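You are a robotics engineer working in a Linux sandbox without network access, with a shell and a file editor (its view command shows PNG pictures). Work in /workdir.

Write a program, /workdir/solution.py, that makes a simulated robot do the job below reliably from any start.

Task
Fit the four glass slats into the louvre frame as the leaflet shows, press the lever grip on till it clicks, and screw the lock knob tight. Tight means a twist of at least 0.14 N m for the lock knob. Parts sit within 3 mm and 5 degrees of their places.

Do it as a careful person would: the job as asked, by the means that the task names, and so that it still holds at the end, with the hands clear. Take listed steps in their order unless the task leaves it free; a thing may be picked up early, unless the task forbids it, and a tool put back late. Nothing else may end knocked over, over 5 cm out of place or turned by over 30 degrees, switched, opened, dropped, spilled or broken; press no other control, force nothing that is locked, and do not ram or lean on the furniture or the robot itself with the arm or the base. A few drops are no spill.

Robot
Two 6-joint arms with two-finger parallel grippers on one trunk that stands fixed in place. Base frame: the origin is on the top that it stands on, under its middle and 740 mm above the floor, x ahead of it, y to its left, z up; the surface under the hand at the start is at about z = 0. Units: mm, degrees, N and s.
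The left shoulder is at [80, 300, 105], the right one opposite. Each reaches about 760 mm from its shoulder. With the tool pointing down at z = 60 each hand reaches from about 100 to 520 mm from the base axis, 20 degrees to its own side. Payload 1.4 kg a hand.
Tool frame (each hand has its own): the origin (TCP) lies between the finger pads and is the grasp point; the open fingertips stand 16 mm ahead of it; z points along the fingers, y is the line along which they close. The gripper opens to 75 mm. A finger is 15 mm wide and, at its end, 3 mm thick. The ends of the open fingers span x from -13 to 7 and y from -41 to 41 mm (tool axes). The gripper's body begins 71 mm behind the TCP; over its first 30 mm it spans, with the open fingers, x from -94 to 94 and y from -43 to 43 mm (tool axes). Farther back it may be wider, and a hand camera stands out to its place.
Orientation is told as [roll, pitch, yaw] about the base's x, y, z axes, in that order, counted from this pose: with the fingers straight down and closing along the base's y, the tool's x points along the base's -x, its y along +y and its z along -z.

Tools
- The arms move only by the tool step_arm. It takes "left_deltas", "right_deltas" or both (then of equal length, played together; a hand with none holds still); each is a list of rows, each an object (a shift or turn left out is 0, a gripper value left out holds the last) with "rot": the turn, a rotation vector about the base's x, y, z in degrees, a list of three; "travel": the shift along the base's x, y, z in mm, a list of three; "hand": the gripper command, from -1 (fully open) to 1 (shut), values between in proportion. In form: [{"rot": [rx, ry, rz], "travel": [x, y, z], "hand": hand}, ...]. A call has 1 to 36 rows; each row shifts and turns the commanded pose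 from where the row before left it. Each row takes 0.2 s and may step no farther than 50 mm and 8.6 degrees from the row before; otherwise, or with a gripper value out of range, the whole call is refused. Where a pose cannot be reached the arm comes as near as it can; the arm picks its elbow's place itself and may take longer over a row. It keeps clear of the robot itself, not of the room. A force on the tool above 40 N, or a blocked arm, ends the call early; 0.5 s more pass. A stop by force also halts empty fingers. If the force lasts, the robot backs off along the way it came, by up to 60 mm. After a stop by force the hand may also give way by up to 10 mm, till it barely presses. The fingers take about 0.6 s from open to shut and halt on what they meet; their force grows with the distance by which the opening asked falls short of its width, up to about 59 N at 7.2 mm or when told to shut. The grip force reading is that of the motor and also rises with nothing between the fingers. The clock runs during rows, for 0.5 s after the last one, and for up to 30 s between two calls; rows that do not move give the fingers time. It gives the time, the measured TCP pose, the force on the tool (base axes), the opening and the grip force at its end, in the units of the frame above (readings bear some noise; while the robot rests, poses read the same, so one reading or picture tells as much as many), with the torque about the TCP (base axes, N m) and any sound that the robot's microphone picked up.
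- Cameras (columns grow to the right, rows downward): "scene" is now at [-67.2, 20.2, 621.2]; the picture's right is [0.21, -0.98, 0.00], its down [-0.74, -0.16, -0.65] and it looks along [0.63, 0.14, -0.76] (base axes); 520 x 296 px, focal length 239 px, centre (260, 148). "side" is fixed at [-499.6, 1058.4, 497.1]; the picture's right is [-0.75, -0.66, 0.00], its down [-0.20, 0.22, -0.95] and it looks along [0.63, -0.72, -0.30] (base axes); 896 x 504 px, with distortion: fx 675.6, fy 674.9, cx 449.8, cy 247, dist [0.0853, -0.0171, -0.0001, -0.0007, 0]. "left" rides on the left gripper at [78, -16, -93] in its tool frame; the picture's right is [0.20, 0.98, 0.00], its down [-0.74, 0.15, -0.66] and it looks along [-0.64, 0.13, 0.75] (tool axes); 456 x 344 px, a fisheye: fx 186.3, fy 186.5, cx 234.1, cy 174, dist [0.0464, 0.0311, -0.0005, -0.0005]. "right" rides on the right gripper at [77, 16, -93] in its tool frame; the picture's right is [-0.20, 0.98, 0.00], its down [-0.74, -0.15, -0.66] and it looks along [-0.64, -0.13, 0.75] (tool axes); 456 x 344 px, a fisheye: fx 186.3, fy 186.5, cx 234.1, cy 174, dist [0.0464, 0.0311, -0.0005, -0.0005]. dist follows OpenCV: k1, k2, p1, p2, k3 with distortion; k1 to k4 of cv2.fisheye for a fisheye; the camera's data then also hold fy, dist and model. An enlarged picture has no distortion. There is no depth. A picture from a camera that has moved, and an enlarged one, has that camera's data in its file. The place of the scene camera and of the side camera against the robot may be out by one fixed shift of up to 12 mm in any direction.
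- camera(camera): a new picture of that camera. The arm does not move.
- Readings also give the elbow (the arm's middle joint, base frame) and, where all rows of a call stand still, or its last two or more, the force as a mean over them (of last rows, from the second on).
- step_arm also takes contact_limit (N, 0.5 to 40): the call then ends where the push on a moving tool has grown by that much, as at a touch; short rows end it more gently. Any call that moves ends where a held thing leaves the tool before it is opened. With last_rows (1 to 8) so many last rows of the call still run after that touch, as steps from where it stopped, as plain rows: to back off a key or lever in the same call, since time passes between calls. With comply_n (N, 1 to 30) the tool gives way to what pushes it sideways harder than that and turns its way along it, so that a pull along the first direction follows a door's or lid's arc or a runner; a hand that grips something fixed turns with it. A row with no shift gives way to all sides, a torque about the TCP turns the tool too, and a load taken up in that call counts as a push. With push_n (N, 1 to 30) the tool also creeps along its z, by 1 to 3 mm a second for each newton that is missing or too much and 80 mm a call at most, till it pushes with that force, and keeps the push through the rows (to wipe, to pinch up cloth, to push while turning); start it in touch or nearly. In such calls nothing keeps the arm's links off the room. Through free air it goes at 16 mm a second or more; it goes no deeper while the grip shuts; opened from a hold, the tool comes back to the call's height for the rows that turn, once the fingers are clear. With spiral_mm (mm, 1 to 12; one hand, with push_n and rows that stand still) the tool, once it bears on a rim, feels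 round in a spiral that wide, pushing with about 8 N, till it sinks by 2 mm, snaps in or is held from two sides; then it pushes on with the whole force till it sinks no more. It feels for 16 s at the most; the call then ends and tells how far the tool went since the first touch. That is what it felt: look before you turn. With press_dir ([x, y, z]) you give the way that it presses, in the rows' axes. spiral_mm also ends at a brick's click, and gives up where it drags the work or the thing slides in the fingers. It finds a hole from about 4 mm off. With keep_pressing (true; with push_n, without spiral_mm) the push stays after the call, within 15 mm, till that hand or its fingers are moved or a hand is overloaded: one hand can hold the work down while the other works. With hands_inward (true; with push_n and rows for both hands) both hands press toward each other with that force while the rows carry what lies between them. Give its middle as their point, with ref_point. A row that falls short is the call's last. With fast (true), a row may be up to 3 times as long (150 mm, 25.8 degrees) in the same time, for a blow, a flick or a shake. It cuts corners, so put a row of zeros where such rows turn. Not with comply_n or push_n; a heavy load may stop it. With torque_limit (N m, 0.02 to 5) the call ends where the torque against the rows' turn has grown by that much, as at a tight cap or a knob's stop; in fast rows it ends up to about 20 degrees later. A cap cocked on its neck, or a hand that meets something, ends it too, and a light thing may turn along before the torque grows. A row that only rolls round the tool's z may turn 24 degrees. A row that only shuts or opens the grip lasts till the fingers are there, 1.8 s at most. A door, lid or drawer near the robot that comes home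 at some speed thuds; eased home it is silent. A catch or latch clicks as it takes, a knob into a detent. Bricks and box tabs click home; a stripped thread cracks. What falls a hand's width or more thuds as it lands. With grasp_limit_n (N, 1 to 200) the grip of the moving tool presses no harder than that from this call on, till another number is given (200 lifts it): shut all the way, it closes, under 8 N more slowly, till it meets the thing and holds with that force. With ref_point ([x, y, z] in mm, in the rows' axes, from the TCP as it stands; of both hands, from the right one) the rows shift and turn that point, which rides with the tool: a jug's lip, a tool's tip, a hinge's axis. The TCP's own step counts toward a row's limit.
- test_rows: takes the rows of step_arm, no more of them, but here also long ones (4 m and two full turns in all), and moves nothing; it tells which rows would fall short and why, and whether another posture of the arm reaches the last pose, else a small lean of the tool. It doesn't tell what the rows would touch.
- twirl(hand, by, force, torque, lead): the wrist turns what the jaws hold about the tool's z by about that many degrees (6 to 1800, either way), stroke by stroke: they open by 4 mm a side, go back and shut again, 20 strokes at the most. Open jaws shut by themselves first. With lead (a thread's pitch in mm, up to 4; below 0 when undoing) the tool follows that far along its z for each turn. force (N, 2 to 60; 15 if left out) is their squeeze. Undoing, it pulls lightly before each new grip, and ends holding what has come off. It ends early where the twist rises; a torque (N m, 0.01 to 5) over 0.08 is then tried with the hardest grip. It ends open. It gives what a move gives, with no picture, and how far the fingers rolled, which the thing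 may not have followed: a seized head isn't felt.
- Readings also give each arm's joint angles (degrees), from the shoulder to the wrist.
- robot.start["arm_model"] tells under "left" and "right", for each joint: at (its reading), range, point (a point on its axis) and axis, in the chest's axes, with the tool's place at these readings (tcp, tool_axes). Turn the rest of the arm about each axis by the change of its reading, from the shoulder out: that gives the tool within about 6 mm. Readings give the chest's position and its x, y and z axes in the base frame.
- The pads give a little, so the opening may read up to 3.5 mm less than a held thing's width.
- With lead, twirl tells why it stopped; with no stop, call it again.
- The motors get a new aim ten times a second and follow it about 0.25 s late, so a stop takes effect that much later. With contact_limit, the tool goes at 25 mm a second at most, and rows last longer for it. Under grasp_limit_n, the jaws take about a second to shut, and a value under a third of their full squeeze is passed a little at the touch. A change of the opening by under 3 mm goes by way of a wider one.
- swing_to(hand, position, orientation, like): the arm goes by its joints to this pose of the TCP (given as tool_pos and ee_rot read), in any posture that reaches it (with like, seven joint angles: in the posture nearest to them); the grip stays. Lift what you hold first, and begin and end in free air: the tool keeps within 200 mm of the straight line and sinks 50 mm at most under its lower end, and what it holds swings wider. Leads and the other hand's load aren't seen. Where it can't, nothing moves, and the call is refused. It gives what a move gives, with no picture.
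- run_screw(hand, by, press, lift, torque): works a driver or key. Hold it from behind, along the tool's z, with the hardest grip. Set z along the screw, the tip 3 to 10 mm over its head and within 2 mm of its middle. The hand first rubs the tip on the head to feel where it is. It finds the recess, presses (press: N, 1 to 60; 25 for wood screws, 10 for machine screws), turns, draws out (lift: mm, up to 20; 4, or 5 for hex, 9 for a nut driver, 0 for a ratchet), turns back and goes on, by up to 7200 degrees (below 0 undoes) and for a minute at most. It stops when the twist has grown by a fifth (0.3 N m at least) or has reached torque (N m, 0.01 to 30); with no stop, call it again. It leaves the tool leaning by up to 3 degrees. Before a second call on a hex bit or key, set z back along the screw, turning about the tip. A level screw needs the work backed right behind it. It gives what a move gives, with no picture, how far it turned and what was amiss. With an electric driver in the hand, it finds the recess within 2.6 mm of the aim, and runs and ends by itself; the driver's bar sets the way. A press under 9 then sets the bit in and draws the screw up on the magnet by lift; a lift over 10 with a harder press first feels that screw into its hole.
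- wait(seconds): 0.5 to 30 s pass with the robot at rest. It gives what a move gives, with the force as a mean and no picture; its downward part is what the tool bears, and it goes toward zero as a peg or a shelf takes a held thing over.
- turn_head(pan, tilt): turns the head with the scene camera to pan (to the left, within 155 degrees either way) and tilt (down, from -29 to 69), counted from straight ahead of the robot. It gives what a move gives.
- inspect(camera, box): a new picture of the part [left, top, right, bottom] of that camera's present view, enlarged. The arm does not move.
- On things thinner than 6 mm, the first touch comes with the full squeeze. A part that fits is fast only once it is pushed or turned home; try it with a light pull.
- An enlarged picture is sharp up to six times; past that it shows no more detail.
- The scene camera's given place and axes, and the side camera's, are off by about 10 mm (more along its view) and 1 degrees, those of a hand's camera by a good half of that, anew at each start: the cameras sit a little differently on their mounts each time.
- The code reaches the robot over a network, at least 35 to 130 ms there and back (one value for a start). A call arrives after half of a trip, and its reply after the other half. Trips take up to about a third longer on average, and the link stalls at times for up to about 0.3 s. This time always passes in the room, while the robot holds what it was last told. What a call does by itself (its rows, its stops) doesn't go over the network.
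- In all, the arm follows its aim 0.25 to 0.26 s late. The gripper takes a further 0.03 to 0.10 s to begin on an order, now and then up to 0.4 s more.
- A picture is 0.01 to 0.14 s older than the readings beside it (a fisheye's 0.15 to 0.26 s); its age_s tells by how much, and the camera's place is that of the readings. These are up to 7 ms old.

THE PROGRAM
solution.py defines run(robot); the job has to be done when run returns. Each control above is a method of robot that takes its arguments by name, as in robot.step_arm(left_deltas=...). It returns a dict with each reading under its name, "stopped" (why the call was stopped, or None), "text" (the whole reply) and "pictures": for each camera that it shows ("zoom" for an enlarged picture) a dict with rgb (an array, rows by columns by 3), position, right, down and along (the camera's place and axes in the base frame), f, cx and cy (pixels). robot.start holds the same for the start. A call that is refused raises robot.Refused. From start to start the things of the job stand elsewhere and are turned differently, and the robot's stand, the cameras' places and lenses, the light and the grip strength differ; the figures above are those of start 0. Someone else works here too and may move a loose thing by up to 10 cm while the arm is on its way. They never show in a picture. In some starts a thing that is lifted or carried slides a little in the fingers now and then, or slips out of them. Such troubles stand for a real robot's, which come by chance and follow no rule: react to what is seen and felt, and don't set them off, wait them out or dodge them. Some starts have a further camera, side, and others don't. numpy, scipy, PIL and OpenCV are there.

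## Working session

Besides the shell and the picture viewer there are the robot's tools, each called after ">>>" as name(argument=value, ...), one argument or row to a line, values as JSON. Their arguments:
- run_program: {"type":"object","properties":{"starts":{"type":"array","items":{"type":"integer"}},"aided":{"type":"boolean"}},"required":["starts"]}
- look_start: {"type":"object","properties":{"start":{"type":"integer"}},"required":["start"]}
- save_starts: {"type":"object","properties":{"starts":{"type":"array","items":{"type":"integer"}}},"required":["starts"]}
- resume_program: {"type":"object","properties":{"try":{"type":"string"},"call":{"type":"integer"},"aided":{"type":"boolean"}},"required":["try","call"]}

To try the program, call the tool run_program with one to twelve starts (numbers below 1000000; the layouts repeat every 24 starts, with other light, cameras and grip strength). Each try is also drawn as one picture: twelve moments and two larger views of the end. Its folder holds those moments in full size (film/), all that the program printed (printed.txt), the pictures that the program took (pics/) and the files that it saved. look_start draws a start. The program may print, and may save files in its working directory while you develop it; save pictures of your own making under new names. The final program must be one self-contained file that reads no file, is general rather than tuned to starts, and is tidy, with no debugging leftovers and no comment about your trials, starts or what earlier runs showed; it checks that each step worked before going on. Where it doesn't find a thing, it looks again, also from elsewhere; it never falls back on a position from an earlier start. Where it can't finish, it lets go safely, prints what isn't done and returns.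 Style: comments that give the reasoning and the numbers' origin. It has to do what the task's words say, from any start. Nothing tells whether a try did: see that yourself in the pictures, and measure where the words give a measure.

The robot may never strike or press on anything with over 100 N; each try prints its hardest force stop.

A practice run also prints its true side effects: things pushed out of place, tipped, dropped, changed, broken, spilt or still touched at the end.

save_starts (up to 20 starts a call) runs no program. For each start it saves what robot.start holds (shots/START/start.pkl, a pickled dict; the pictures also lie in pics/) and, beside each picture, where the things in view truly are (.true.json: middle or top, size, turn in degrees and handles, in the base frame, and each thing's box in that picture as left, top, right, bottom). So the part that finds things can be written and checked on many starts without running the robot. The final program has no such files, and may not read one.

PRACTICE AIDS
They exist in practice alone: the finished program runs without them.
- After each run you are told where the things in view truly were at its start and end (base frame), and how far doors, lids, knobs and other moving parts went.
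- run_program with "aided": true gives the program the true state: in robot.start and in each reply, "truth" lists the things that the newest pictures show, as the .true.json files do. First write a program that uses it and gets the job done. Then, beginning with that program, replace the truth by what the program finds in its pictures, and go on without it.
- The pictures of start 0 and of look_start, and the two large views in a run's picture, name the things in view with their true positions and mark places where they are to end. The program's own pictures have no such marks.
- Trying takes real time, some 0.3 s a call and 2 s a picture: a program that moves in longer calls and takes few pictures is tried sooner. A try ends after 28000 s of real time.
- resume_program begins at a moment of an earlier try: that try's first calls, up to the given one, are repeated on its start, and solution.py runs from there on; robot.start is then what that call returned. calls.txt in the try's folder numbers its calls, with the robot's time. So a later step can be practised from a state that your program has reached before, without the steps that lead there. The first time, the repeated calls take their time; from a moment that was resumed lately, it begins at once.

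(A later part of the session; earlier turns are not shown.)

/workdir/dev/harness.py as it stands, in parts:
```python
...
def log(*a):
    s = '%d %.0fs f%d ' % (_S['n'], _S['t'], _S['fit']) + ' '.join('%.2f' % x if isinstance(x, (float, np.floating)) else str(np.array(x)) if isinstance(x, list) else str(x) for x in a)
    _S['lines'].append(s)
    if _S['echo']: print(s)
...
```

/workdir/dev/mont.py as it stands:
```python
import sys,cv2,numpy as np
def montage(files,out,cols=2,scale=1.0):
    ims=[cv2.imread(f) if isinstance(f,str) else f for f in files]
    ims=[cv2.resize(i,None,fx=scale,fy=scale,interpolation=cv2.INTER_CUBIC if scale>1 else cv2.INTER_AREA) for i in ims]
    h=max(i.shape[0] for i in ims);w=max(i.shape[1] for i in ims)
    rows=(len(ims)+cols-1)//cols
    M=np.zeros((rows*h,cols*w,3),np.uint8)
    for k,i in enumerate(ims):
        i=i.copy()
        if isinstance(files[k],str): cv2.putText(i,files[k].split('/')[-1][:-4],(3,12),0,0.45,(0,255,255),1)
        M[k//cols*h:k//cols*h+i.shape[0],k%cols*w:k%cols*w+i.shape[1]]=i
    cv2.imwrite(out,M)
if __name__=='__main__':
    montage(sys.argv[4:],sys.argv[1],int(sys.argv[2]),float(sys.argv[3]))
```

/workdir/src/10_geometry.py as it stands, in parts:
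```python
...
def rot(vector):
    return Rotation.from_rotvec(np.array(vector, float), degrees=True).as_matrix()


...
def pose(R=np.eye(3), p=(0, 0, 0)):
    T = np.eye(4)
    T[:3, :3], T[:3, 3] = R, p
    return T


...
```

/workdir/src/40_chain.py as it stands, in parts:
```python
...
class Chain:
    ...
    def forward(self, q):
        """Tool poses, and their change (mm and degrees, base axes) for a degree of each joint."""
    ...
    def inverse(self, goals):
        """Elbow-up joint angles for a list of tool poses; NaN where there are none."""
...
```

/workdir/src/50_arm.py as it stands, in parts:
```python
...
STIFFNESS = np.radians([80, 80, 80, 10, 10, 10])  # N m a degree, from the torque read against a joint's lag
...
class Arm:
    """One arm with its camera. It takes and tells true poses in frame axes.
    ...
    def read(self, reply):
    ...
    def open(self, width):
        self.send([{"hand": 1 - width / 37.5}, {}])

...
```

>>> run_program(
  starts=[48,49,52,53,54,55,56,58,59,61,62,67],
  aided=true,
)

```text
start 48: the program ran to its end; ended at 155 s after 57 calls; force stops 0; side effects: none; picture: runs/019_start48/film.png
truly, at the start (base frame, mm): glass slat middle [365.0, -60.0, 62.0], turned -90.0 degrees; glass slat middle [365.0, -103.0, 62.0], turned -90.0 degrees; glass slat middle [365.0, -146.0, 62.0], turned -90.0 degrees; glass slat middle [365.0, -189.0, 62.0], turned -90.0 degrees; lever grip middle [250.0, 520.0, 10.0], turned 179.0 degrees; lock knob middle [318.0, 512.0, 13.0], turned -46.0 degrees; louvre frame middle [365.0, 190.0, 68.0], turned -90.0 degrees; louvre work board middle [385.0, 140.0, 17.0], turned -90.0 degrees; louvre leaflet middle [679.0, 128.0, 133.0], turned -92.0 degrees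; stove work board middle [425.0, -240.0, -239.0], turned 0.0 degrees; canoe work board middle [425.0, 140.0, -189.0], turned 0.0 degrees
truly, at the end (base frame, mm): glass slat middle [365.0, 323.0, 72.0], turned -90.0 degrees; glass slat middle [365.0, -103.0, 62.0], turned -90.0 degrees; glass slat middle [365.0, -146.0, 62.0], turned -90.0 degrees; glass slat middle [365.0, -189.0, 62.0], turned -90.0 degrees; lever grip middle [250.0, 520.0, 10.0], turned 179.0 degrees; lock knob middle [318.0, 512.0, 13.0], turned -46.0 degrees; louvre work board middle [385.0, 140.0, 17.0], turned -90.0 degrees; louvre frame middle [365.0, 190.0, 68.0], turned -90.0 degrees; stove work board middle [425.0, -240.0, -239.0], turned 0.0 degrees; louvre leaflet middle [679.0, 128.0, 133.0], turned -92.0 degrees; canoe work board middle [425.0, 140.0, -189.0], turned 0.0 degrees
EXC at call 57 settle(slat @ grasp, within=1.5)
    ~~~~~~~~~~^^^^^^^^^^^^^^^^^^^^^^^^^^
  File "solution.py", line 803, in settle
    raise Trouble(f"the {self.side} hand stays {miss:.0f} mm off its goal")
<run_path>.Trouble: the left hand stays 4 mm off its goal

start 49: the program ran to its end; ended at 950 s after 374 calls; force stops 0; side effects: none; picture: runs/019_start49/film.png
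truly, at the start (base frame, mm): glass slat middle [365.0, -60.0, 62.0], turned -90.0 degrees; glass slat middle [365.0, -103.0, 62.0], turned -90.0 degrees; glass slat middle [365.0, -146.0, 62.0], turned -90.0 degrees; glass slat middle [365.0, -189.0, 62.0], turned -90.0 degrees; lever grip middle [381.0, 444.0, 32.0], turned -115.0 degrees; lock knob middle [437.0, 516.0, 13.0], turned -179.0 degrees; press barrel middle [275.0, 550.0, -200.0], turned 0.0 degrees; press lid middle [165.0, 560.0, -229.0], turned 0.0 degrees; louvre frame middle [365.0, 190.0, 68.0], turned -90.0 degrees; press stand middle [425.0, 510.0, -215.0], turned 0.0 degrees; tambi press work board middle [425.0, 520.0, -235.0], turned 0.0 degrees; louvre work board middle [385.0, 140.0, 17.0], turned -90.0 degrees
truly, at the end (base frame, mm): glass slat middle [365.0, 323.0, 72.0], turned -90.0 degrees; glass slat middle [364.0, 235.0, 72.0], turned -90.0 degrees; glass slat middle [364.0, 146.0, 72.0], turned -90.0 degrees; glass slat middle [366.0, 56.0, 72.0], turned -90.0 degrees; lever grip middle [264.0, 190.0, 120.0], turned -145.0 degrees; lock knob middle [252.0, 101.0, 94.0], turned -18.0 degrees; louvre frame middle [365.0, 190.0, 68.0], turned -90.0 degrees; press barrel middle [275.0, 550.0, -200.0], turned 0.0 degrees; press lid middle [165.0, 560.0, -229.0], turned 0.0 degrees

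start 52: the program ran to its end; ended at 184 s after 69 calls; force stops 0; side effects: louvre slat is still touched; picture: runs/019_start52/film.png
truly, at the start (base frame, mm): glass slat middle [315.0, 40.0, 62.0], turned -90.0 degrees; glass slat middle [315.0, -3.0, 62.0], turned -90.0 degrees; glass slat middle [315.0, -46.0, 62.0], turned -90.0 degrees; glass slat middle [315.0, -89.0, 62.0], turned -90.0 degrees; lever grip middle [195.0, 564.0, 32.0], turned 35.0 degrees; lock knob middle [338.0, 521.0, 21.0], turned -21.0 degrees; louvre frame middle [315.0, 290.0, 68.0], turned -90.0 degrees; louvre work board middle [335.0, 240.0, 17.0], turned -90.0 degrees; louvre leaflet middle [625.0, 259.0, 133.0], turned -89.0 degrees
truly, at the end (base frame, mm): glass slat middle [313.0, 424.0, 72.0], turned -90.0 degrees; glass slat middle [315.0, 335.0, 161.0], turned -90.0 degrees; glass slat middle [315.0, -46.0, 62.0], turned -90.0 degrees; glass slat middle [315.0, -89.0, 62.0], turned -90.0 degrees; lever grip middle [195.0, 564.0, 32.0], turned 35.0 degrees; lock knob middle [338.0, 521.0, 21.0], turned -21.0 degrees; louvre frame middle [315.0, 290.0, 68.0], turned -90.0 degrees; louvre work board middle [335.0, 240.0, 17.0], turned -90.0 degrees; louvre leaflet middle [625.0, 259.0, 133.0], turned -89.0 degrees
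EXC at call 69 olution.py", line 1068, in fit_slat
    held = insert_slat(bench, arm, held, slot)
  File "solution.py", line 1057, in insert_slat
    raise Trouble("the slat does not go down its channels")
<run_path>.Trouble: the slat does not go down its channels

start 53: the program ran to its end; ended at 177 s after 70 calls; force stops 0; side effects: louvre slat is still touched; picture: runs/019_start53/film.png
truly, at the start (base frame, mm): glass slat middle [365.0, -160.0, 62.0], turned -90.0 degrees; glass slat middle [365.0, -203.0, 62.0], turned -90.0 degrees; glass slat middle [365.0, -246.0, 62.0], turned -90.0 degrees; glass slat middle [365.0, -292.0, 62.0], turned -90.0 degrees; lever grip middle [338.0, 415.0, 20.0], turned 159.0 degrees; lock knob middle [277.0, 427.0, 9.0], turned 122.0 degrees; louvre work board middle [385.0, 40.0, 17.0], turned -90.0 degrees; louvre frame middle [365.0, 90.0, 68.0], turned -90.0 degrees; louvre leaflet middle [675.0, 64.0, 133.0], turned -91.0 degrees
truly, at the end (base frame, mm): glass slat middle [365.0, 224.0, 72.0], turned -90.0 degrees; glass slat middle [358.0, -206.0, 147.0], turned -90.0 degrees; glass slat middle [365.0, -246.0, 62.0], turned -90.0 degrees; glass slat middle [365.0, -292.0, 62.0], turned -90.0 degrees; lever grip middle [338.0, 415.0, 20.0], turned 159.0 degrees; lock knob middle [277.0, 427.0, 9.0], turned 122.0 degrees; louvre work board middle [385.0, 40.0, 17.0], turned -90.0 degrees; louvre frame middle [365.0, 90.0, 68.0], turned -90.0 degrees; louvre leaflet middle [675.0, 64.0, 133.0], turned -91.0 degrees
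EXC at call 70 held))
    ~~~~~~~~~~^^^^^^^^^^^^^^^^^^^^^^^^^^^^^^^^^^^^^^^^^^^^^^^^^^^^^^^^^^^^^^^^^^^^^^^^^^^^
  File "solution.py", line 837, in travel
    raise Trouble(f"the {self.side} arm has no clear way")
<run_path>.Trouble: the right arm has no clear way

start 54: the program ran to its end; ended at 836 s after 310 calls; force stops 0; side effects: none; picture: runs/019_start54/film.png
truly, at the start (base frame, mm): glass slat middle [315.0, -110.0, 62.0], turned -90.0 degrees; glass slat middle [315.0, -153.0, 62.0], turned -90.0 degrees; glass slat middle [315.0, -196.0, 62.0], turned -90.0 degrees; glass slat middle [315.0, -239.0, 62.0], turned -90.0 degrees; lever grip middle [225.0, 477.0, 20.0], turned -4.0 degrees; lock knob middle [363.0, 493.0, 9.0], turned -56.0 degrees; louvre frame middle [315.0, 140.0, 68.0], turned -90.0 degrees; louvre leaflet middle [635.0, 117.0, 133.0], turned -90.0 degrees; louvre work board middle [335.0, 90.0, 17.0], turned -90.0 degrees; stove work board middle [375.0, -290.0, -239.0], turned 0.0 degrees; heat shield middle [580.0, -210.0, -204.0], turned 0.0 degrees; canoe work board middle [375.0, 90.0, -189.0], turned 0.0 degrees; stove post middle [690.0, -295.0, -186.0], turned 0.0 degrees
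truly, at the end (base frame, mm): glass slat middle [313.0, 274.0, 72.0], turned -90.0 degrees; glass slat middle [315.0, 184.0, 72.0], turned -90.0 degrees; glass slat middle [315.0, 95.0, 72.0], turned -90.0 degrees; glass slat middle [315.0, 7.0, 72.0], turned -90.0 degrees; lever grip middle [214.0, 140.0, 120.0], turned -104.0 degrees; lock knob middle [202.0, 51.0, 94.0], turned -156.0 degrees; louvre frame middle [315.0, 140.0, 68.0], turned -90.0 degrees; louvre work board middle [335.0, 90.0, 17.0], turned -90.0 degrees

start 55: the program ran to its end; ended at 246 s after 93 calls; force stops 0; side effects: louvre slat is still touched; picture: runs/019_start55/film.png
truly, at the start (base frame, mm): glass slat middle [315.0, -60.0, 62.0], turned -90.0 degrees; glass slat middle [315.0, -103.0, 62.0], turned -90.0 degrees; glass slat middle [315.0, -146.0, 62.0], turned -90.0 degrees; glass slat middle [315.0, -189.0, 62.0], turned -90.0 degrees; lever grip middle [398.0, 520.0, 10.0], turned -178.0 degrees; lock knob middle [424.0, 443.0, 21.0], turned -136.0 degrees; louvre frame middle [315.0, 190.0, 68.0], turned -90.0 degrees; louvre work board middle [335.0, 140.0, 17.0], turned -90.0 degrees; louvre leaflet middle [632.0, 114.0, 133.0], turned -90.0 degrees
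truly, at the end (base frame, mm): glass slat middle [314.0, 323.0, 72.0], turned -90.0 degrees; glass slat middle [314.0, 234.0, 72.0], turned -90.0 degrees; glass slat middle [312.0, -139.0, 93.0], turned -90.0 degrees; glass slat middle [315.0, -189.0, 62.0], turned -90.0 degrees; lever grip middle [398.0, 520.0, 10.0], turned -178.0 degrees; lock knob middle [424.0, 443.0, 21.0], turned -136.0 degrees; louvre work board middle [335.0, 140.0, 17.0], turned -90.0 degrees; louvre frame middle [315.0, 190.0, 68.0], turned -90.0 degrees; louvre leaflet middle [632.0, 114.0, 133.0], turned -90.0 degrees
EXC at call 93  File "solution.py", line 1066, in fit_slat
    held = see_held_slat(bench, arm, held)
  File "solution.py", line 1008, in see_held_slat
    raise Trouble("the slat is not seen in the fingers")
<run_path>.Trouble: the slat is not seen in the fingers

start 56: the simulator could not run this start; take another

start 58: the program ran to its end; ended at 445 s after 180 calls; force stops 0; side effects: none; picture: runs/019_start58/film.png
truly, at the start (base frame, mm): glass slat middle [365.0, 40.0, 62.0], turned -90.0 degrees; glass slat middle [365.0, -3.0, 62.0], turned -90.0 degrees; glass slat middle [365.0, -46.0, 62.0], turned -90.0 degrees; glass slat middle [365.0, -89.0, 62.0], turned -90.0 degrees; lever grip middle [276.0, 622.0, 20.0], turned -42.0 degrees; lock knob middle [363.0, 635.0, 9.0], turned 121.0 degrees; louvre frame middle [365.0, 290.0, 68.0], turned -90.0 degrees; louvre work board middle [385.0, 240.0, 17.0], turned -90.0 degrees; louvre leaflet middle [677.0, 210.0, 133.0], turned -92.0 degrees
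truly, at the end (base frame, mm): glass slat middle [365.0, 423.0, 72.0], turned -90.0 degrees; glass slat middle [366.0, 335.0, 72.0], turned -90.0 degrees; glass slat middle [364.0, 246.0, 72.0], turned -90.0 degrees; glass slat middle [364.0, 157.0, 72.0], turned -90.0 degrees; lever grip middle [264.0, 290.0, 120.0], turned -92.0 degrees; lock knob middle [372.0, 640.0, 14.0], turned 113.0 degrees; louvre frame middle [365.0, 290.0, 68.0], turned -90.0 degrees; louvre work board middle [385.0, 240.0, 17.0], turned -90.0 degrees
EXC at call 180 "solution.py", line 1361, in fetch
    held = see_held_part(bench, arm, part, held)
  File "solution.py", line 1310, in see_held_part
    raise Trouble(f"the {part.name} is not in the fingers")
<run_path>.Trouble: the lock knob is not in the fingers

start 59: the program ran to its end; ended at 377 s after 141 calls; force stops 0; side effects: louvre slat is still touched; picture: runs/019_start59/film.png
truly, at the start (base frame, mm): glass slat middle [315.0, -160.0, 62.0], turned -90.0 degrees; glass slat middle [315.0, -203.0, 62.0], turned -90.0 degrees; glass slat middle [314.0, -246.0, 62.0], turned -90.0 degrees; glass slat middle [315.0, -289.0, 62.0], turned -90.0 degrees; lever grip middle [405.0, 418.0, 20.0], turned -179.0 degrees; lock knob middle [195.0, 355.0, 21.0], turned -49.0 degrees; louvre frame middle [315.0, 90.0, 68.0], turned -90.0 degrees; louvre work board middle [335.0, 40.0, 17.0], turned -90.0 degrees; louvre leaflet middle [615.0, 40.0, 133.0], turned -90.0 degrees
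truly, at the end (base frame, mm): glass slat middle [314.0, 223.0, 72.0], turned -90.0 degrees; glass slat middle [316.0, 134.0, 72.0], turned -90.0 degrees; glass slat middle [316.0, 45.0, 72.0], turned -90.0 degrees; glass slat middle [317.0, -44.0, 167.0], turned -90.0 degrees; lever grip middle [405.0, 418.0, 20.0], turned -179.0 degrees; lock knob middle [195.0, 355.0, 21.0], turned -49.0 degrees; louvre frame middle [315.0, 90.0, 68.0], turned -90.0 degrees; louvre work board middle [335.0, 40.0, 17.0], turned -90.0 degrees; louvre leaflet middle [615.0, 40.0, 133.0], turned -90.0 degrees
EXC at call 141 olution.py", line 1068, in fit_slat
    held = insert_slat(bench, arm, held, slot)
  File "solution.py", line 1057, in insert_slat
    raise Trouble("the slat does not go down its channels")
<run_path>.Trouble: the slat does not go down its channels

start 61: the program ran to its end; ended at 579 s after 235 calls; force stops 0; side effects: none; picture: runs/019_start61/film.png
truly, at the start (base frame, mm): glass slat middle [365.0, -110.0, 62.0], turned -90.0 degrees; glass slat middle [365.0, -153.0, 62.0], turned -90.0 degrees; glass slat middle [365.0, -196.0, 62.0], turned -90.0 degrees; glass slat middle [365.0, -239.0, 62.0], turned -90.0 degrees; lever grip middle [375.0, 431.0, 32.0], turned 16.0 degrees; lock knob middle [427.0, 468.0, 9.0], turned 74.0 degrees; stove work board middle [425.0, -290.0, -239.0], turned 0.0 degrees; louvre frame middle [365.0, 140.0, 68.0], turned -90.0 degrees; louvre work board middle [385.0, 90.0, 17.0], turned -90.0 degrees
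truly, at the end (base frame, mm): glass slat middle [366.0, 273.0, 72.0], turned -90.0 degrees; glass slat middle [364.0, 184.0, 72.0], turned -90.0 degrees; glass slat middle [365.0, 95.0, 72.0], turned -90.0 degrees; glass slat middle [365.0, 7.0, 72.0], turned -90.0 degrees; lever grip middle [264.0, 140.0, 120.0], turned -44.0 degrees; lock knob middle [427.0, 468.0, 9.0], turned 74.0 degrees; louvre frame middle [365.0, 140.0, 68.0], turned -90.0 degrees; louvre work board middle [385.0, 90.0, 17.0], turned -90.0 degrees; louvre leaflet middle [675.0, 112.0, 133.0], turned -92.0 degrees
EXC at call 235 OVER), within=2)
    ~~~~~~~~~~^^^^^^^^^^^^^^^^^^^^^^^^^^^^^^^^^^^^^^^^^^
  File "solution.py", line 803, in settle
    raise Trouble(f"the {self.side} hand stays {miss:.0f} mm off its goal")
<run_path>.Trouble: the left hand stays 4 mm off its goal

start 62: the program ran to its end; ended at 870 s after 329 calls; force stops 0; side effects: none; picture: runs/019_start62/film.png
truly, at the start (base frame, mm): glass slat middle [365.0, -160.0, 62.0], turned -90.0 degrees; glass slat middle [365.0, -203.0, 62.0], turned -90.0 degrees; glass slat middle [365.0, -246.0, 62.0], turned -90.0 degrees; glass slat middle [365.0, -290.0, 62.0], turned -90.0 degrees; lever grip middle [325.0, 325.0, 32.0], turned -33.0 degrees; lock knob middle [428.0, 444.0, 9.0], turned -34.0 degrees; louvre frame middle [365.0, 90.0, 68.0], turned -90.0 degrees; louvre work board middle [385.0, 40.0, 17.0], turned -90.0 degrees; louvre leaflet middle [676.0, 38.0, 133.0], turned -90.0 degrees; stove work board middle [425.0, -340.0, -239.0], turned 0.0 degrees
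truly, at the end (base frame, mm): glass slat middle [365.0, 224.0, 72.0], turned -90.0 degrees; glass slat middle [365.0, 135.0, 72.0], turned -90.0 degrees; glass slat middle [365.0, 45.0, 72.0], turned -90.0 degrees; glass slat middle [366.0, -43.0, 72.0], turned -90.0 degrees; lever grip middle [264.0, 90.0, 120.0], turned -63.0 degrees; lock knob middle [252.0, 1.0, 94.0], turned 156.0 degrees

start 67: the program ran to its end; ended at 138 s after 53 calls; force stops 0; side effects: none; picture: runs/019_start67/film.png
truly, at the start (base frame, mm): glass slat middle [365.0, -110.0, 62.0], turned -90.0 degrees; glass slat middle [365.0, -153.0, 62.0], turned -90.0 degrees; glass slat middle [365.0, -196.0, 62.0], turned -90.0 degrees; glass slat middle [365.0, -239.0, 62.0], turned -90.0 degrees; lever grip middle [268.0, 362.0, 32.0], turned 103.0 degrees; lock knob middle [243.0, 439.0, 21.0], turned -162.0 degrees; louvre frame middle [365.0, 140.0, 68.0], turned -90.0 degrees; louvre work board middle [385.0, 90.0, 17.0], turned -90.0 degrees; louvre leaflet middle [673.0, 89.0, 133.0], turned -89.0 degrees
truly, at the end (base frame, mm): glass slat middle [364.0, 273.0, 72.0], turned -90.0 degrees; glass slat middle [365.0, -153.0, 62.0], turned -90.0 degrees; glass slat middle [365.0, -196.0, 62.0], turned -90.0 degrees; glass slat middle [365.0, -239.0, 62.0], turned -90.0 degrees; lever grip middle [268.0, 362.0, 32.0], turned 103.0 degrees; lock knob middle [243.0, 439.0, 21.0], turned -162.0 degrees; louvre work board middle [385.0, 90.0, 17.0], turned -90.0 degrees; louvre frame middle [365.0, 140.0, 68.0], turned -90.0 degrees; louvre leaflet middle [673.0, 89.0, 133.0], turned -89.0 degrees
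EXC at call 53 ithin=2)
    ~~~~~~~~~~^^^^^^^^^^^^^^^^^^^^^^^^^^^^^^^^^^^^^^^^^^^^^^^^^^
  File "solution.py", line 803, in settle
    raise Trouble(f"the {self.side} hand stays {miss:.0f} mm off its goal")
<run_path>.Trouble: the left hand stays 4 mm off its goal
```

```bash
cd /workdir; for d in runs/019_*; do echo $d; grep 'TEXT\|Trouble\| plan ' $d/log.txt | tr -s ' ' | cut -c1-170; done
```

```text
runs/019_start48
6 19s f2 plan left (0, 30, 18, 0) 12.58
17 42s f10 plan left (0, 30, 18, 0) 14.17
48 126s f21 plan left (0, 40, 18, 0) 17.46
 raise Trouble(f"the {self.side} hand stays {miss:.0f} mm off its goal")
<run_path>.Trouble: the left hand stays 4 mm off its goal
runs/019_start49
6 16s f2 plan left (0, 30, 18, 0) 11.83
17 38s f10 plan left (0, 30, 18, 0) 12.87
44 109s f22 plan left (0, 40, 18, 0) 16.71
72 184s f33 plan left (-15, 50, 18, 0) 17.23
105 272s f46 plan right (0, 40, 18, 0) 5.66
118 306s f53 plan right (0, 40, 18, 0) 3.04
158 408s f76 plan lever grip left 20.00 [-25.74 12.85 108.74 40.77 79.57 -23.79] None
188 470s f90 TEXT step_arm heard: snap
193 476s f92 plan lock knob left 80.00 [-40.85 46.29 66.06 67.4 73.93 49.23] (array([-130. , 360. , 12.01]), np.float64(46.00000000011065))
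223 544s f121 plan lock knob left 15.00 [-71.81 36.77 89.62 72.92 66.25 33.86] (array([-130., 360., 9.]), np.float64(0.00011459347208369784))
248 592s f149 plan lock knob left 0.00 [-54.7 22.08 101.54 57.06 88.37 -3.77] None
343 899s f184 TEXT step_arm stopped in row 34 (left hand): the held thing left the tool; the commanded pose is now the measured one
runs/019_start52
6 19s f2 plan left (0, 20, 18, 0) 4.77
16 39s f11 plan left (0, 20, 18, 0) 3.15
43 108s f23 plan left (0, 20, 18, 0) 5.09
 raise Trouble("the slat does not go down its channels")
<run_path>.Trouble: the slat does not go down its channels
runs/019_start53
6 16s f2 plan left (-15, 50, 18, 0) 13.90
17 39s f10 plan left (-15, 50, 18, 0) 7.61
47 120s f22 plan right (-30, 60, 12, 0) 1.50
60 152s f29 plan right (-15, 60, 6, 0) 7.03
 raise Trouble(f"the {self.side} arm has no clear way")
<run_path>.Trouble: the right arm has no clear way
runs/019_start54
6 19s f2 plan left (0, 30, 18, 0) 6.09
17 43s f11 plan left (0, 30, 18, 0) 10.71
45 118s f22 plan left (-15, 40, 18, 0) 2.49
77 202s f33 plan right (-15, 50, 18, 0) 4.66
90 238s f41 plan right (-15, 50, 18, 0) 8.51
125 327s f56 plan right (0, 30, 18, 0) 1.56
162 419s f78 plan lever grip left 20.00 [-51.88 -17.01 138.62 30.25 89.84 -3.74] None
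191 482s f92 TEXT step_arm heard: snap
196 488s f94 plan lock knob left 0.00 [-34.89 26.52 93.64 51.49 91.21 3.22] None
279 784s f123 TEXT step_arm stopped in row 34 (left hand): the held thing left the tool; the commanded pose is now the measured one
runs/019_start55
6 19s f4 plan left (0, 20, 18, 0) 5.07
17 42s f12 plan left (0, 20, 18, 0) 3.16
45 116s f23 plan left (0, 30, 18, 0) 3.62
76 200s f34 plan left (-15, 40, 18, 0) 1.10
 raise Trouble("the slat is not seen in the fingers")
<run_path>.Trouble: the slat is not seen in the fingers
runs/019_start58
6 20s f2 plan left (0, 20, 18, 0) 5.94
17 41s f10 plan left (0, 20, 18, 0) 4.95
42 108s f20 plan left (0, 20, 18, 0) 7.23
74 195s f30 plan left (0, 20, 18, 0) 2.21
102 269s f40 plan left (0, 30, 18, 0) 5.78
137 356s f61 plan lever grip left 20.00 [-57.65 20.13 102.26 37.92 85.29 -5.35] None
164 412s f75 TEXT step_arm heard: snap
169 418s f77 plan lock knob left 0.00 [ -43.11 40.65 73.56 65.84 88.07 -100.95] None
 raise Trouble(f"the {part.name} is not in the fingers")
<run_path>.Trouble: the lock knob is not in the fingers
runs/019_start59
6 19s f2 plan left (-15, 50, 18, 0) 2.91
17 44s f10 plan left (-15, 50, 18, 0) 10.58
46 122s f22 plan right (-15, 60, 6, 0) 5.31
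59 156s f30 plan right (-15, 60, 6, 0) 7.59
93 244s f44 plan right (0, 30, 18, 0) 0.33
118 311s f55 plan right (0, 20, 18, 0) 2.91
 raise Trouble("the slat does not go down its channels")
<run_path>.Trouble: the slat does not go down its channels
runs/019_start61
6 16s f2 plan left (0, 40, 18, 0) 16.12
17 40s f10 plan left (0, 40, 18, 0) 15.44
47 119s f24 plan left (-15, 50, 18, 0) 7.89
76 195s f35 plan right (-15, 50, 18, 0) 8.69
89 230s f43 plan right (-15, 50, 18, 0) 12.97
123 319s f56 plan right (0, 30, 18, 0) 3.17
158 409s f77 plan lever grip left 20.00 [-21.84 8.14 114.6 36.23 90.96 -3.06] None
192 478s f95 TEXT step_arm heard: snap
197 483s f97 plan lock knob left 0.00 [-25. 42.04 70.81 66.15 91.4 4.15] None
229 564s f129 plan lock knob left 0.00 [-24.64 42.05 71.38 65.91 91.88 4.01] None
 raise Trouble(f"the {self.side} hand stays {miss:.0f} mm off its goal")
<run_path>.Trouble: the left hand stays 4 mm off its goal
runs/019_start62
6 19s f2 plan left (-15, 60, 6, 0) 11.08
17 43s f10 plan left (-15, 50, 18, 0) 5.70
50 131s f22 plan right (-15, 60, 6, 0) 8.32
63 163s f29 plan right (-15, 60, 6, 0) 9.61
103 265s f46 plan right (0, 40, 18, 0) 11.10
132 342s f56 plan right (0, 30, 18, 0) 11.08
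167 432s f75 plan lever grip left 20.00 [ -7.04 -8.75 130.77 37.29 81.13 -25.87] None
201 501s f91 TEXT step_arm heard: snap
206 507s f93 plan lock knob left 0.00 [-22.01 38.06 76.76 62.29 89.91 -1.9 ] None
298 819s f124 TEXT step_arm stopped in row 13 (left hand): the held thing left the tool; the commanded pose is now the measured one
runs/019_start67
6 19s f2 plan left (0, 40, 18, 0) 13.93
17 42s f9 plan left (0, 40, 18, 0) 15.96
44 113s f21 plan left (-15, 50, 18, 0) 10.09
 raise Trouble(f"the {self.side} hand stays {miss:.0f} mm off its goal")
<run_path>.Trouble: the left hand stays 4 mm off its goal
```

```bash
cd /workdir && cat > dev/lg <<'E'
#!/bin/bash
# lg run_start pattern tail
grep -e "${2:-.}" /workdir/runs/$1/log.txt | grep -v '^ \|^Trace' | sed 's/np.float64//g; s/\[ */[/g; s/ *\]/]/g' | tr -s ' ' | cut -c1-${4:-200} | tail -${3:-1000}
E
chmod +x dev/lg; dev/lg 019_start49 'stroke\| M\|bear' 42; for n in 54 62; do dev/lg 019_start$n 'stroke\| M\|bear' 24 | sed 's/bear (0, 0, 0)//; s/TRUE.*tilt//'; done
```

```text
148 387s f63 bear (0, 0, 0) (0, 0, 0) [1.45 -132.53 105.09] 49.70 [0.5 0.4 -1.1] [-0.02 -0.07 -0.02]
187 468s f90 bear [-0. -0. -4.] (0, 0, 0) [-103.77 1.92 133.75] -2.28 [-0.1 -1.1 -0.2] [-0.02 -0.04 0.01]
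188 470s f90 bear [-0. -0. -8.] (0, 0, 0) [-103.61 1.93 132.13] -2.19 [-1.1 0.9 5.4] [-0.15 -0.25 0.]
189 473s f90 bear (0, 0, 0) (0, 0, 0) [-103.56 1.24 132.41] -2.10 [-1.1 0. -1.8] [-0.2 -0.19 -0.01]
219 540s f113 bear (0, 0, 0) (0, 0, 0) [-127.68 357.94 23.05] 63.49 [-0.9 -0.1 -1.2] [0.02 0.02 -0.02]
244 589s f141 bear (0, 0, 0) (0, 0, 0) [-130.92 358.13 22.75] 5.29 [-0.1 -0.6 -0.1] [-0.02 0.03 0.06]
286 670s f175 bear [-0. -0. -2.] (0, 0, 0) [-112.8 -89.64 111.88] -12.69 [0.7 0.7 -1.3] [-0.01 0.06 0.02]
286 670s f175 strokes 44.46 -135.54
295 694s f180 stroke 0 [1.67 0.46 5.74] [0. -1.7 1.7] [0.02 -0.08 0.08] 26.30 0.78
299 712s f180 stroke 1 [1.67 0.46 5.29] [-0.2 -1.3 0.5] [-0.08 -0.16 0.08] 26.50 1.28
303 731s f180 stroke 2 [1.67 0.46 4.84] [-0.6 -2. 0.5] [-0.16 -0.22 0.02] 26.30 1.08
307 750s f180 stroke 3 [1.67 0.46 4.39] [-0.2 -2.1 2.3] [0.06 -0.01 0.08] 26.50 0.98
313 769s f182 stroke 4 [0.17 0.67 4.44] [0.9 -2.7 1.5] [0.01 -0.01 0.03] 26.30 1.12
317 787s f182 stroke 5 [0.17 0.67 3.99] [-0.9 -2.2 2.3] [0.04 -0.06 0.06] 26.50 1.02
321 806s f182 stroke 6 [0.17 0.67 3.54] [0.7 -1.6 2.1] [-0.15 -0.1 0.08] 26.30 1.21
325 824s f182 stroke 7 [0.17 0.67 3.09] [0.3 -2.6 1.2] [-0.01 -0.03 0.05] 26.30 1.02
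331 843s f184 stroke 8 [0.12 0.6 2.44] [-0.2 -3. 0.4] [0.08 0.02 0.09] 26.30 0.68
335 862s f184 stroke 9 [0.12 0.6 1.99] [0. -1.6 1.1] [-0.1 -0.12 0.03] 26.50 1.17
339 880s f184 stroke 10 [0.12 0.6 1.54] [-0.4 -2.4 0.3] [-0.14 -0.22 0.09] 26.30 0.86
343 899s f184 stroke stopped 11 [0.12 0.6 1.09] [-0.3 0.1 0.5] [-0.02 -0.02 0.01] 0.00
349 908s f186 M0 TRUE [-113. -89. 94.] tilt 0 yaw -18.0
350 910s f186 bear (0, 0, 0) [-0. -0. -0.15] [-116.43 -88.35 110.24] -0.81 [0.2 -0.5 -0.1] [0.06 -0.04 0.01]
351 910s f186 M 0.15 TRUE [-113. -89. 94.] tilt 0 yaw -18.0
352 913s f186 bear (0, 0, 0) [-0. -0. -0.3] [-116.43 -87.88 110.22] -1.20 [-1.3 -0.9 -2.1] [0.17 -0.14 0.08]
353 913s f186 M 0.30 TRUE [-113. -89. 94.] tilt 0 yaw -18.0
354 915s f186 bear (0, 0, 0) [-0. -0. -0.3] [-116.18 -88. 110.21] -1.49 [-0.8 -1.6 -0.8] [0.25 -0.16 0.15]
355 915s f186 M 0.30 TRUE [-113. -89. 94.] tilt 0 yaw -18.0
356 918s f186 bear (0, 0, 0) [-0. -0. -0.45] [-116.3 -87.9 110.3] -1.90 [-2.2 -0.2 -1.2] [0.22 -0.13 0.25]
357 918s f186 M 0.45 TRUE [-113. -89. 94.] tilt 0 yaw -18.0
358 920s f186 bear (0, 0, 0) [-0. -0. -0.6] [-116.39 -87.78 110.41] -2.80 [-2.2 -2.1 -2.] [0.35 -0.13 0.29]
359 920s f186 M 0.60 TRUE [-113. -89. 94.] tilt 0 yaw -18.0
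360 922s f186 bear (0, 0, 0) [-0. -0. -0.8] [-116.19 -86.74 110.32] -6.31 [-1.7 -2.2 -0.8] [0.22 -0.18 0.07]
361 922s f186 M 0.80 TRUE [-113. -89. 94.] tilt 0 yaw -18.0
362 925s f186 bear (0, 0, 0) [-0. -0. -1.] [-116.68 -86.4 110.61] -9.20 [-1.3 -1.3 -1.4] [0.17 -0.18 0.39]
363 925s f186 M 1 TRUE [-113. -89. 94.] tilt 0 yaw -18.0
364 927s f186 bear (0, 0, 0) [-0. -0. -1.3] [-117.6 -86.77 110.73] -10.88 [-2.5 -0.6 -2.7] [0.33 -0.37 0.75]
365 927s f186 M 1.30 TRUE [-113. -89. 94.] tilt 0 yaw -18.0
366 930s f186 bear (0, 0, 0) [-0. -0. -1.6] [-117.59 -86.49 110.78] -12.89 [-1.8 -0.3 -0.7] [0.31 -0.15 1.02]
367 930s f186 M 1.60 TRUE [-113. -89. 94.] tilt 0 yaw -18.0
368 932s f186 bear (0, 0, 0) [-0. -0. -2.] [-117.55 -85.14 110.97] -17.30 [-2.8 -1.5 -2.8] [0.31 -0.2 1.02]
369 932s f186 M 2 TRUE [-113. -89. 94.] tilt 0 yaw -18.0
370 934s f186 bear (0, 0, 0) (0, 0, 0) [-117.01 -84.36 110.77] -16.80 [-0.6 0.2 0.] [0.02 -0.21 0.17]
275 765s f123 stroke 10 [0.34 0.19 1.24] [-0.5 -1.8 1.8] [-0.09 -0.12 0.08] 26.40 1.00
279 784s f123 stroke stopped 11 [0.34 0.19 0.79] [-0.7 -0.9 0.] [0.03 0.01 -0.01] 9.60
285 792s f125 M0  0 yaw -157.0
286 794s f125  [-0. -0. -0.15] [-115.33 -88.34 109.66] 5.19 [-2.4 0.1 -0.3] [-0.03 -0.22 -0.02]
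287 794s f125 M 0.15  0 yaw -156.0
288 797s f125  [-0. -0. -0.3] [-115.3 -88.51 109.88] 5.01 [-2.5 -0.2 0.1] [0.06 -0.27 0.02]
289 797s f125 M 0.30  0 yaw -156.0
290 799s f125  [-0. -0. -0.3] [-115.42 -88.38 109.93] 5.00 [-2. 0.5 -0.6] [-0.01 -0.26 0.03]
291 799s f125 M 0.30  0 yaw -156.0
292 802s f125  [-0. -0. -0.45] [-115.5 -88.41 109.94] 4.82 [-2.4 0.9 0.3] [0.04 -0.33 0.2]
293 802s f125 M 0.45  0 yaw -156.0
294 804s f125  [-0. -0. -0.6] [-115.57 -88.77 110.01] 4.62 [-2.3 -0.2 -0.3] [0.11 -0.29 0.22]
295 804s f125 M 0.60  0 yaw -157.0
296 806s f125  [-0. -0. -0.8] [-115.53 -88.76 110.05] 4.20 [-2.2 -0.2 0.2] [0.22 -0.47 0.44]
297 806s f125 M 0.80  0 yaw -157.0
298 809s f125  [-0. -0. -1.] [-115.52 -89.08 110.16] 3.72 [-3.2 -1.5 0.1] [0.21 -0.4 0.6]
299 809s f125 M 1  0 yaw -157.0
300 811s f125  [-0. -0. -1.3] [-116.06 -89.67 110.1] 3.12 [-2.1 -0.9 0.] [0.3 -0.32 0.79]
301 811s f125 M 1.30  0 yaw -157.0
302 814s f125  [-0. -0. -1.6] [-116.61 -89.68 110.24] 1.40 [-1.4 -1. 1.2] [0.42 -0.3 0.91]
303 814s f125 M 1.60  0 yaw -157.0
304 816s f125  [-0. -0. -2.] [-116.28 -88.83 110.54] -3.11 [-2.5 -1.2 -0.7] [0.33 -0.28 0.8]
305 816s f125 M 2  0 yaw -157.0
306 819s f125  (0, 0, 0) [-115.18 -87.83 110.65] -2.90 [-1.8 0.5 -0.1] [-0.01 -0.24 -0.16]
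292 805s f122 stroke 11 [0.36 0.28 1.35] [-1. -3.3 3.1] [-0.15 -0.09 0.12] 26.20 1.63
298 819s f124 stroke stopped 12 [0.49 0.34 0.87] [1.6 -1. 1.3] [0.01 -0.01 -0.02] 0.00
304 826s f127 M0  0 yaw 172.0
305 829s f127  [-0. -0. -0.15] [-115.02 -82.53 109.14] 0.70 [0.6 -1.1 1.5] [0.05 0.07 0.]
306 829s f127 M 0.15  0 yaw 172.0
307 831s f127  [-0. -0. -0.3] [-115.42 -82.71 109.3] 0.60 [0.3 -1.1 0.1] [0.04 0.14 0.03]
308 831s f127 M 0.30  0 yaw 172.0
309 834s f127  [-0. -0. -0.3] [-115.99 -82.7 109.03] 0.41 [0.3 -1.4 -0.1] [0.05 0.15 0.02]
310 834s f127 M 0.30  0 yaw 172.0
311 836s f127  [-0. -0. -0.45] [-116.19 -82.91 109.01] -0.01 [1. -0.7 -0.8] [-0.06 0.17 0.15]
312 836s f127 M 0.45  0 yaw 172.0
313 839s f127  [-0. -0. -0.6] [-116.24 -83.27 108.82] -1.10 [2.7 -2.5 0.7] [-0.06 0.38 0.22]
314 839s f127 M 0.60  0 yaw 171.0
315 841s f127  [-0. -0. -0.8] [-116.13 -83. 108.71] -3.21 [2.6 -0.6 -0.7] [-0.14 0.32 0.2]
316 841s f127 M 0.80  0 yaw 168.0
317 844s f127  [-0. -0. -1.] [-115.91 -83.02 108.72] -6.21 [2.7 -0.8 -1.2] [-0.11 0.35 0.27]
318 844s f127 M 1  0 yaw 165.0
319 846s f127  [-0. -0. -1.3] [-115.3 -82.89 108.68] -10.69 [1.3 -0.7 0.1] [-0.1 0.28 0.29]
320 846s f127 M 1.30  0 yaw 161.0
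321 848s f127  [-0. -0. -1.6] [-114.93 -82.84 108.59] -15.62 [2.3 0.4 -1.4] [-0.19 0.44 0.49]
322 848s f127 M 1.60  0 yaw 156.0
323 851s f127  [-0. -0. -2.] [-113.94 -84.3 108.79] -22.50 [1.1 0.5 -0.5] [-0.12 0.2 0.57]
324 851s f127 M 2  0 yaw 155.0
325 853s f127  (0, 0, 0) [-113.44 -83.45 108.85] -22.40 [1.4 -0.3 -1.1] [-0.03 0.39 -0.15]
```

```bash
cd /workdir && for n in 48 67 61; do echo $n; dev/lg 019_start$n creep 12; done
```

```text
48
40 106s f19 creep [-2.21 133.67 172.69] [-0.58 0.04 0.97] [0.03 0.21 -0.49 0.61 0.15 0.22] [-0.9 0.4 -1.9]
41 109s f19 creep [-2.21 133.67 154.69] [-1.16 0.31 1.02] [-0.17 -0.1 -0.2 0.44 -0.16 0.] [0.9 -0.2 -2.1]
42 113s f19 creep [-2.21 133.67 134.69] [-0.32 -0.35 -0.21] [0.01 -0.03 0.05 0.03 -0.04 0.19] [0.5 0.6 -2.1]
43 116s f19 creep [-2.21 133.67 114.69] [-0.22 -0.43 1.77] [0.02 0.1 -0.54 0.64 -0.05 0.21] [-0.6 -0.4 -2.]
44 119s f19 creep [-2.21 133.67 97.19] [-0.26 -0.04 2.42] [-0.09 0.03 -0.63 0.78 -0.15 0.09] [-0.4 0.1 -2.6]
47 126s f19 creep [-2.47 133.62 156.42] [1.94 -1.34 0.99] [0.34 -0.09 0.02 -0.5 0.17 0.24] [-0.8 0.8 -0.7]
51 138s f21 creep [0. -293. 140.] [-1.45 -0.06 -1.43] [0.13 0.24 -0.2 0.39 -0.06 -0.02] [1. -1.6 0.6]
53 141s f24 creep [1.24 -293. 140.] [-0.15 -0.88 -1.11] [0.06 0.37 -0.41 0.21 -0.01 0.07] [0.9 -4. 1.8]
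54 146s f24 creep [1.24 -293. 94.] [-0.6 -0.96 -2.79] [0.1 0.41 -0.13 -0.01 -0.05 -0.04] [0.7 -0.9 -0.2]
55 149s f24 creep [1.24 -293. 94.] [1.89 -1.37 4.35] [-0.17 -0.3 -0.31 -0.3 -0.23 -0.25] [-0.2 1.5 -0.7]
56 152s f24 creep [1.24 -293. 94.] [-1.42 1.68 -0.59] [0.06 -0.47 0.88 -0.22 0.08 0.26] [-1. 0.8 -0.2]
57 155s f24 creep [1.24 -293. 94.] [-3.47 1.55 -3.76] [0.3 -0.49 1.58 -0.62 0.15 0.27] [-0.2 -1.2 -0.3]
67
34 90s f17 creep [-0.61 133.8 191.44] [-0.02 -0.38 -0.13] [0.03 -0.05 0.08 -0.09 -0.1 -0.1] [-0.1 0.3 -3.6]
36 94s f19 creep [-0.54 133.92 175.41] [-0.26 -0.87 2.52] [0.16 -0.07 -0.47 0.42 -0. 0.08] [0.1 0.4 -1.7]
37 97s f19 creep [-0.54 133.92 157.41] [-0.47 -0.82 1.54] [0.08 -0.09 -0.29 0.35 -0.12 0.09] [0.3 0. -1.1]
38 100s f19 creep [-0.54 133.92 137.41] [0.33 -0.43 3.35] [0.03 -0.12 -0.57 0.46 -0.1 -0.03] [1. -0.3 -1.3]
39 103s f19 creep [-0.54 133.92 117.41] [-0.07 -1.26 1.73] [0.25 -0.18 -0.19 0.19 0.08 0.18] [0.2 0.6 -1.8]
40 106s f19 creep [-0.54 133.92 99.91] [-0.91 -0.49 2.32] [0. -0.47 -0.13 0.39 -0.21 -0.03] [-1.2 0.6 -2.6]
43 113s f19 creep [-1.45 133.44 156.32] [1.69 0.28 1.48] [-0.02 -0.34 0.29 -0.81 0.09 -0.08] [0.4 -0.3 0.3]
48 126s f21 creep [-15. -293. 140.] [0.17 -0.5 3.43] [-0.04 -0.57 0.36 -0.51 -0.2 -0.22] [0.4 -0.2 0.9]
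50 129s f24 creep [-14.71 -293. 140.] [-0.66 3.12 -7.08] [-0.08 -1.25 3.75 -1.99 -0.06 -0.15] [-0.3 1.3 -1.3]
51 132s f24 creep [-14.71 -293. 140.] [1.82 -3.96 6.75] [-0.06 1.2 -3.54 1.3 -0.17 -0.02] [0.1 0.1 0.7]
52 135s f24 creep [-14.71 -293. 140.] [0.79 -3.05 5.9] [0.03 1.13 -3.31 1.52 -0.07 0.05] [-0.2 3. -0.6]
53 138s f24 creep [-14.71 -293. 140.] [-3.27 1.94 -3.49] [0.28 -0.82 2.15 -0.61 0.15 0.27] [0.1 -1.3 -0.3]
61
220 542s f121 creep [62.86 328.56 22.53] [1.31 0.36 6.36] [-0. -0.26 -1.08 1.01 -0.06 0.12] [1.9 2.1 18.1]
221 544s f121 creep [62.86 328.56 22.53] [1.09 0.48 5.95] [-0.07 -0.64 -0.39 0.38 -0.17 0.03] [2.8 2.5 18.9]
222 548s f121 creep [62.86 328.56 22.53] [1.09 0.29 5.94] [-0.05 -0.57 -0.5 0.49 -0.18 0.03] [1.9 2.3 20.7]
225 552s f129 creep [62.74 328.65 22.5] [1.3 0.41 6.67] [-0.08 -0.78 -0.35 0.34 -0.27 -0.02] [1.8 1.7 21.9]
226 555s f129 creep [62.74 328.65 22.5] [0.99 0.39 6.17] [-0.09 -0.95 0.04 0.01 -0.26 -0.03] [1.9 1.5 22.5]
227 558s f129 creep [62.74 328.65 22.5] [1.23 0.37 6.51] [0.03 -0.6 -0.58 0.56 0.03 0.06] [0.6 2.6 22.7]
228 561s f129 creep [62.74 328.65 22.5] [0.58 0.17 5.93] [-0.01 -1.31 0.66 -0.48 -0.06 -0.03] [1.4 2.6 23.7]
229 564s f129 creep [62.74 328.65 67.5] [1.35 0.2 -35.05] [0.41 3.27 2.81 -3.97 0.93 0.17] [-1.8 -1.1 5.1]
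232 570s f129 creep [62.74 328.65 67.5] [1.52 0.28 -34.91] [0.49 3.05 3.1 -4.27 1.12 0.16] [0.8 -0.4 6.]
233 573s f129 creep [62.74 328.65 67.5] [-6.09 -0.35 -21.48] [0.07 2.67 1.07 -0.25 0.9 -0.24] [-0.6 -0.3 0.]
234 576s f129 creep [62.74 328.65 67.5] [-0.97 1.13 -3.59] [-0.03 0.65 -0.17 0.16 0.44 0.06] [2.9 0.9 1.3]
235 579s f129 creep [62.74 328.65 67.5] [-3.36 -1.07 -5.53] [-0.02 0.15 1.19 -0.37 0.13 0.06] [1.6 0.4 -0.4]
```

```bash
cd /workdir && cat > /tmp/t5.py <<'E'
exec(open('/workdir/dev/lib.py').read())
def load(run):
    rec=pickle.load(open(f'/workdir/runs/{run}/rec.pkl','rb'))
    class R: start={**rec[0][2],'pictures':{c:{**p,'rgb':cv2.imdecode(p['rgb'],1)} for c,p in rec[0][2]['pictures'].items()}}
    arms={s:Arm(R,s) for s in('left','right')};out=[]
    for i,(name,k,r) in enumerate(rec[1:],1):
        for s,a in arms.items():
            rows=k.get(s+'_deltas',[])
            for row in rows: a.aim=pose(rot(row.get('rot',[0,0,0]))@a.aim[:3,:3],a.aim[:3,3]+row.get('travel',[0,0,0]))
            q0=a.q;a.read(r)
            if rows and r['stopped']: a.aim=a.told
            if rows or k.get('camera')==s:
                qc=a.chain.inverse(a.aim)[0];J=a.chain.forward(a.q)[1];tau=np.r_[np.degrees(J[:3])/1000,J[3:]].T@np.r_[a.force,a.moment]
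                out.append(dict(i=i,name=name,s=s,n=len(rows),dt=r['time']-rec[i-1][2]['time'],q=a.q,qc=qc,tau=tau,dq=a.q-q0,F=a.force,w=a.width))
    return out
if __name__=='__main__':
  for o in load(sys.argv[1]):
    if int(sys.argv[2])<=o['i']<=int(sys.argv[3]): print(o['i'],o['name'][:4],o['n'],'%.1f'%(o['dt']-.2*o['n']),'q',o['q'],'q-qc',o['q']-o['qc'],'tau/K',o['tau']/STIFFNESS)
E
cp /tmp/t5.py dev/joints.py; python3 dev/joints.py 019_start67 30 53;python3 dev/joints.py 019_start48 49 57
```

```text
Traceback (most recent call last):
  File "/workdir/dev/joints.py", line 17, in <module>
    for o in load(sys.argv[1]):
             ~~~~^^^^^^^^^^^^^
  File "/workdir/dev/joints.py", line 10, in load
    q0=a.q;a.read(r)
           ~~~~~~^^^
  File "/workdir/src/50_arm.py", line 40, in read
    self.told = pose(Rotation.from_euler("xyz", reply[self.side + "_ee_rot"], degrees=True).as_matrix() @ DOWN,
                                                ~~~~~^^^^^^^^^^^^^^^^^^^^^^^
KeyError: 'left_ee_rot'
Traceback (most recent call last):
  File "/workdir/dev/joints.py", line 17, in <module>
    for o in load(sys.argv[1]):
             ~~~~^^^^^^^^^^^^^
  File "/workdir/dev/joints.py", line 10, in load
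    q0=a.q;a.read(r)
           ~~~~~~^^^
  File "/workdir/src/50_arm.py", line 40, in read
    self.told = pose(Rotation.from_euler("xyz", reply[self.side + "_ee_rot"], degrees=True).as_matrix() @ DOWN,
                                                ~~~~~^^^^^^^^^^^^^^^^^^^^^^^
KeyError: 'left_ee_rot'
```

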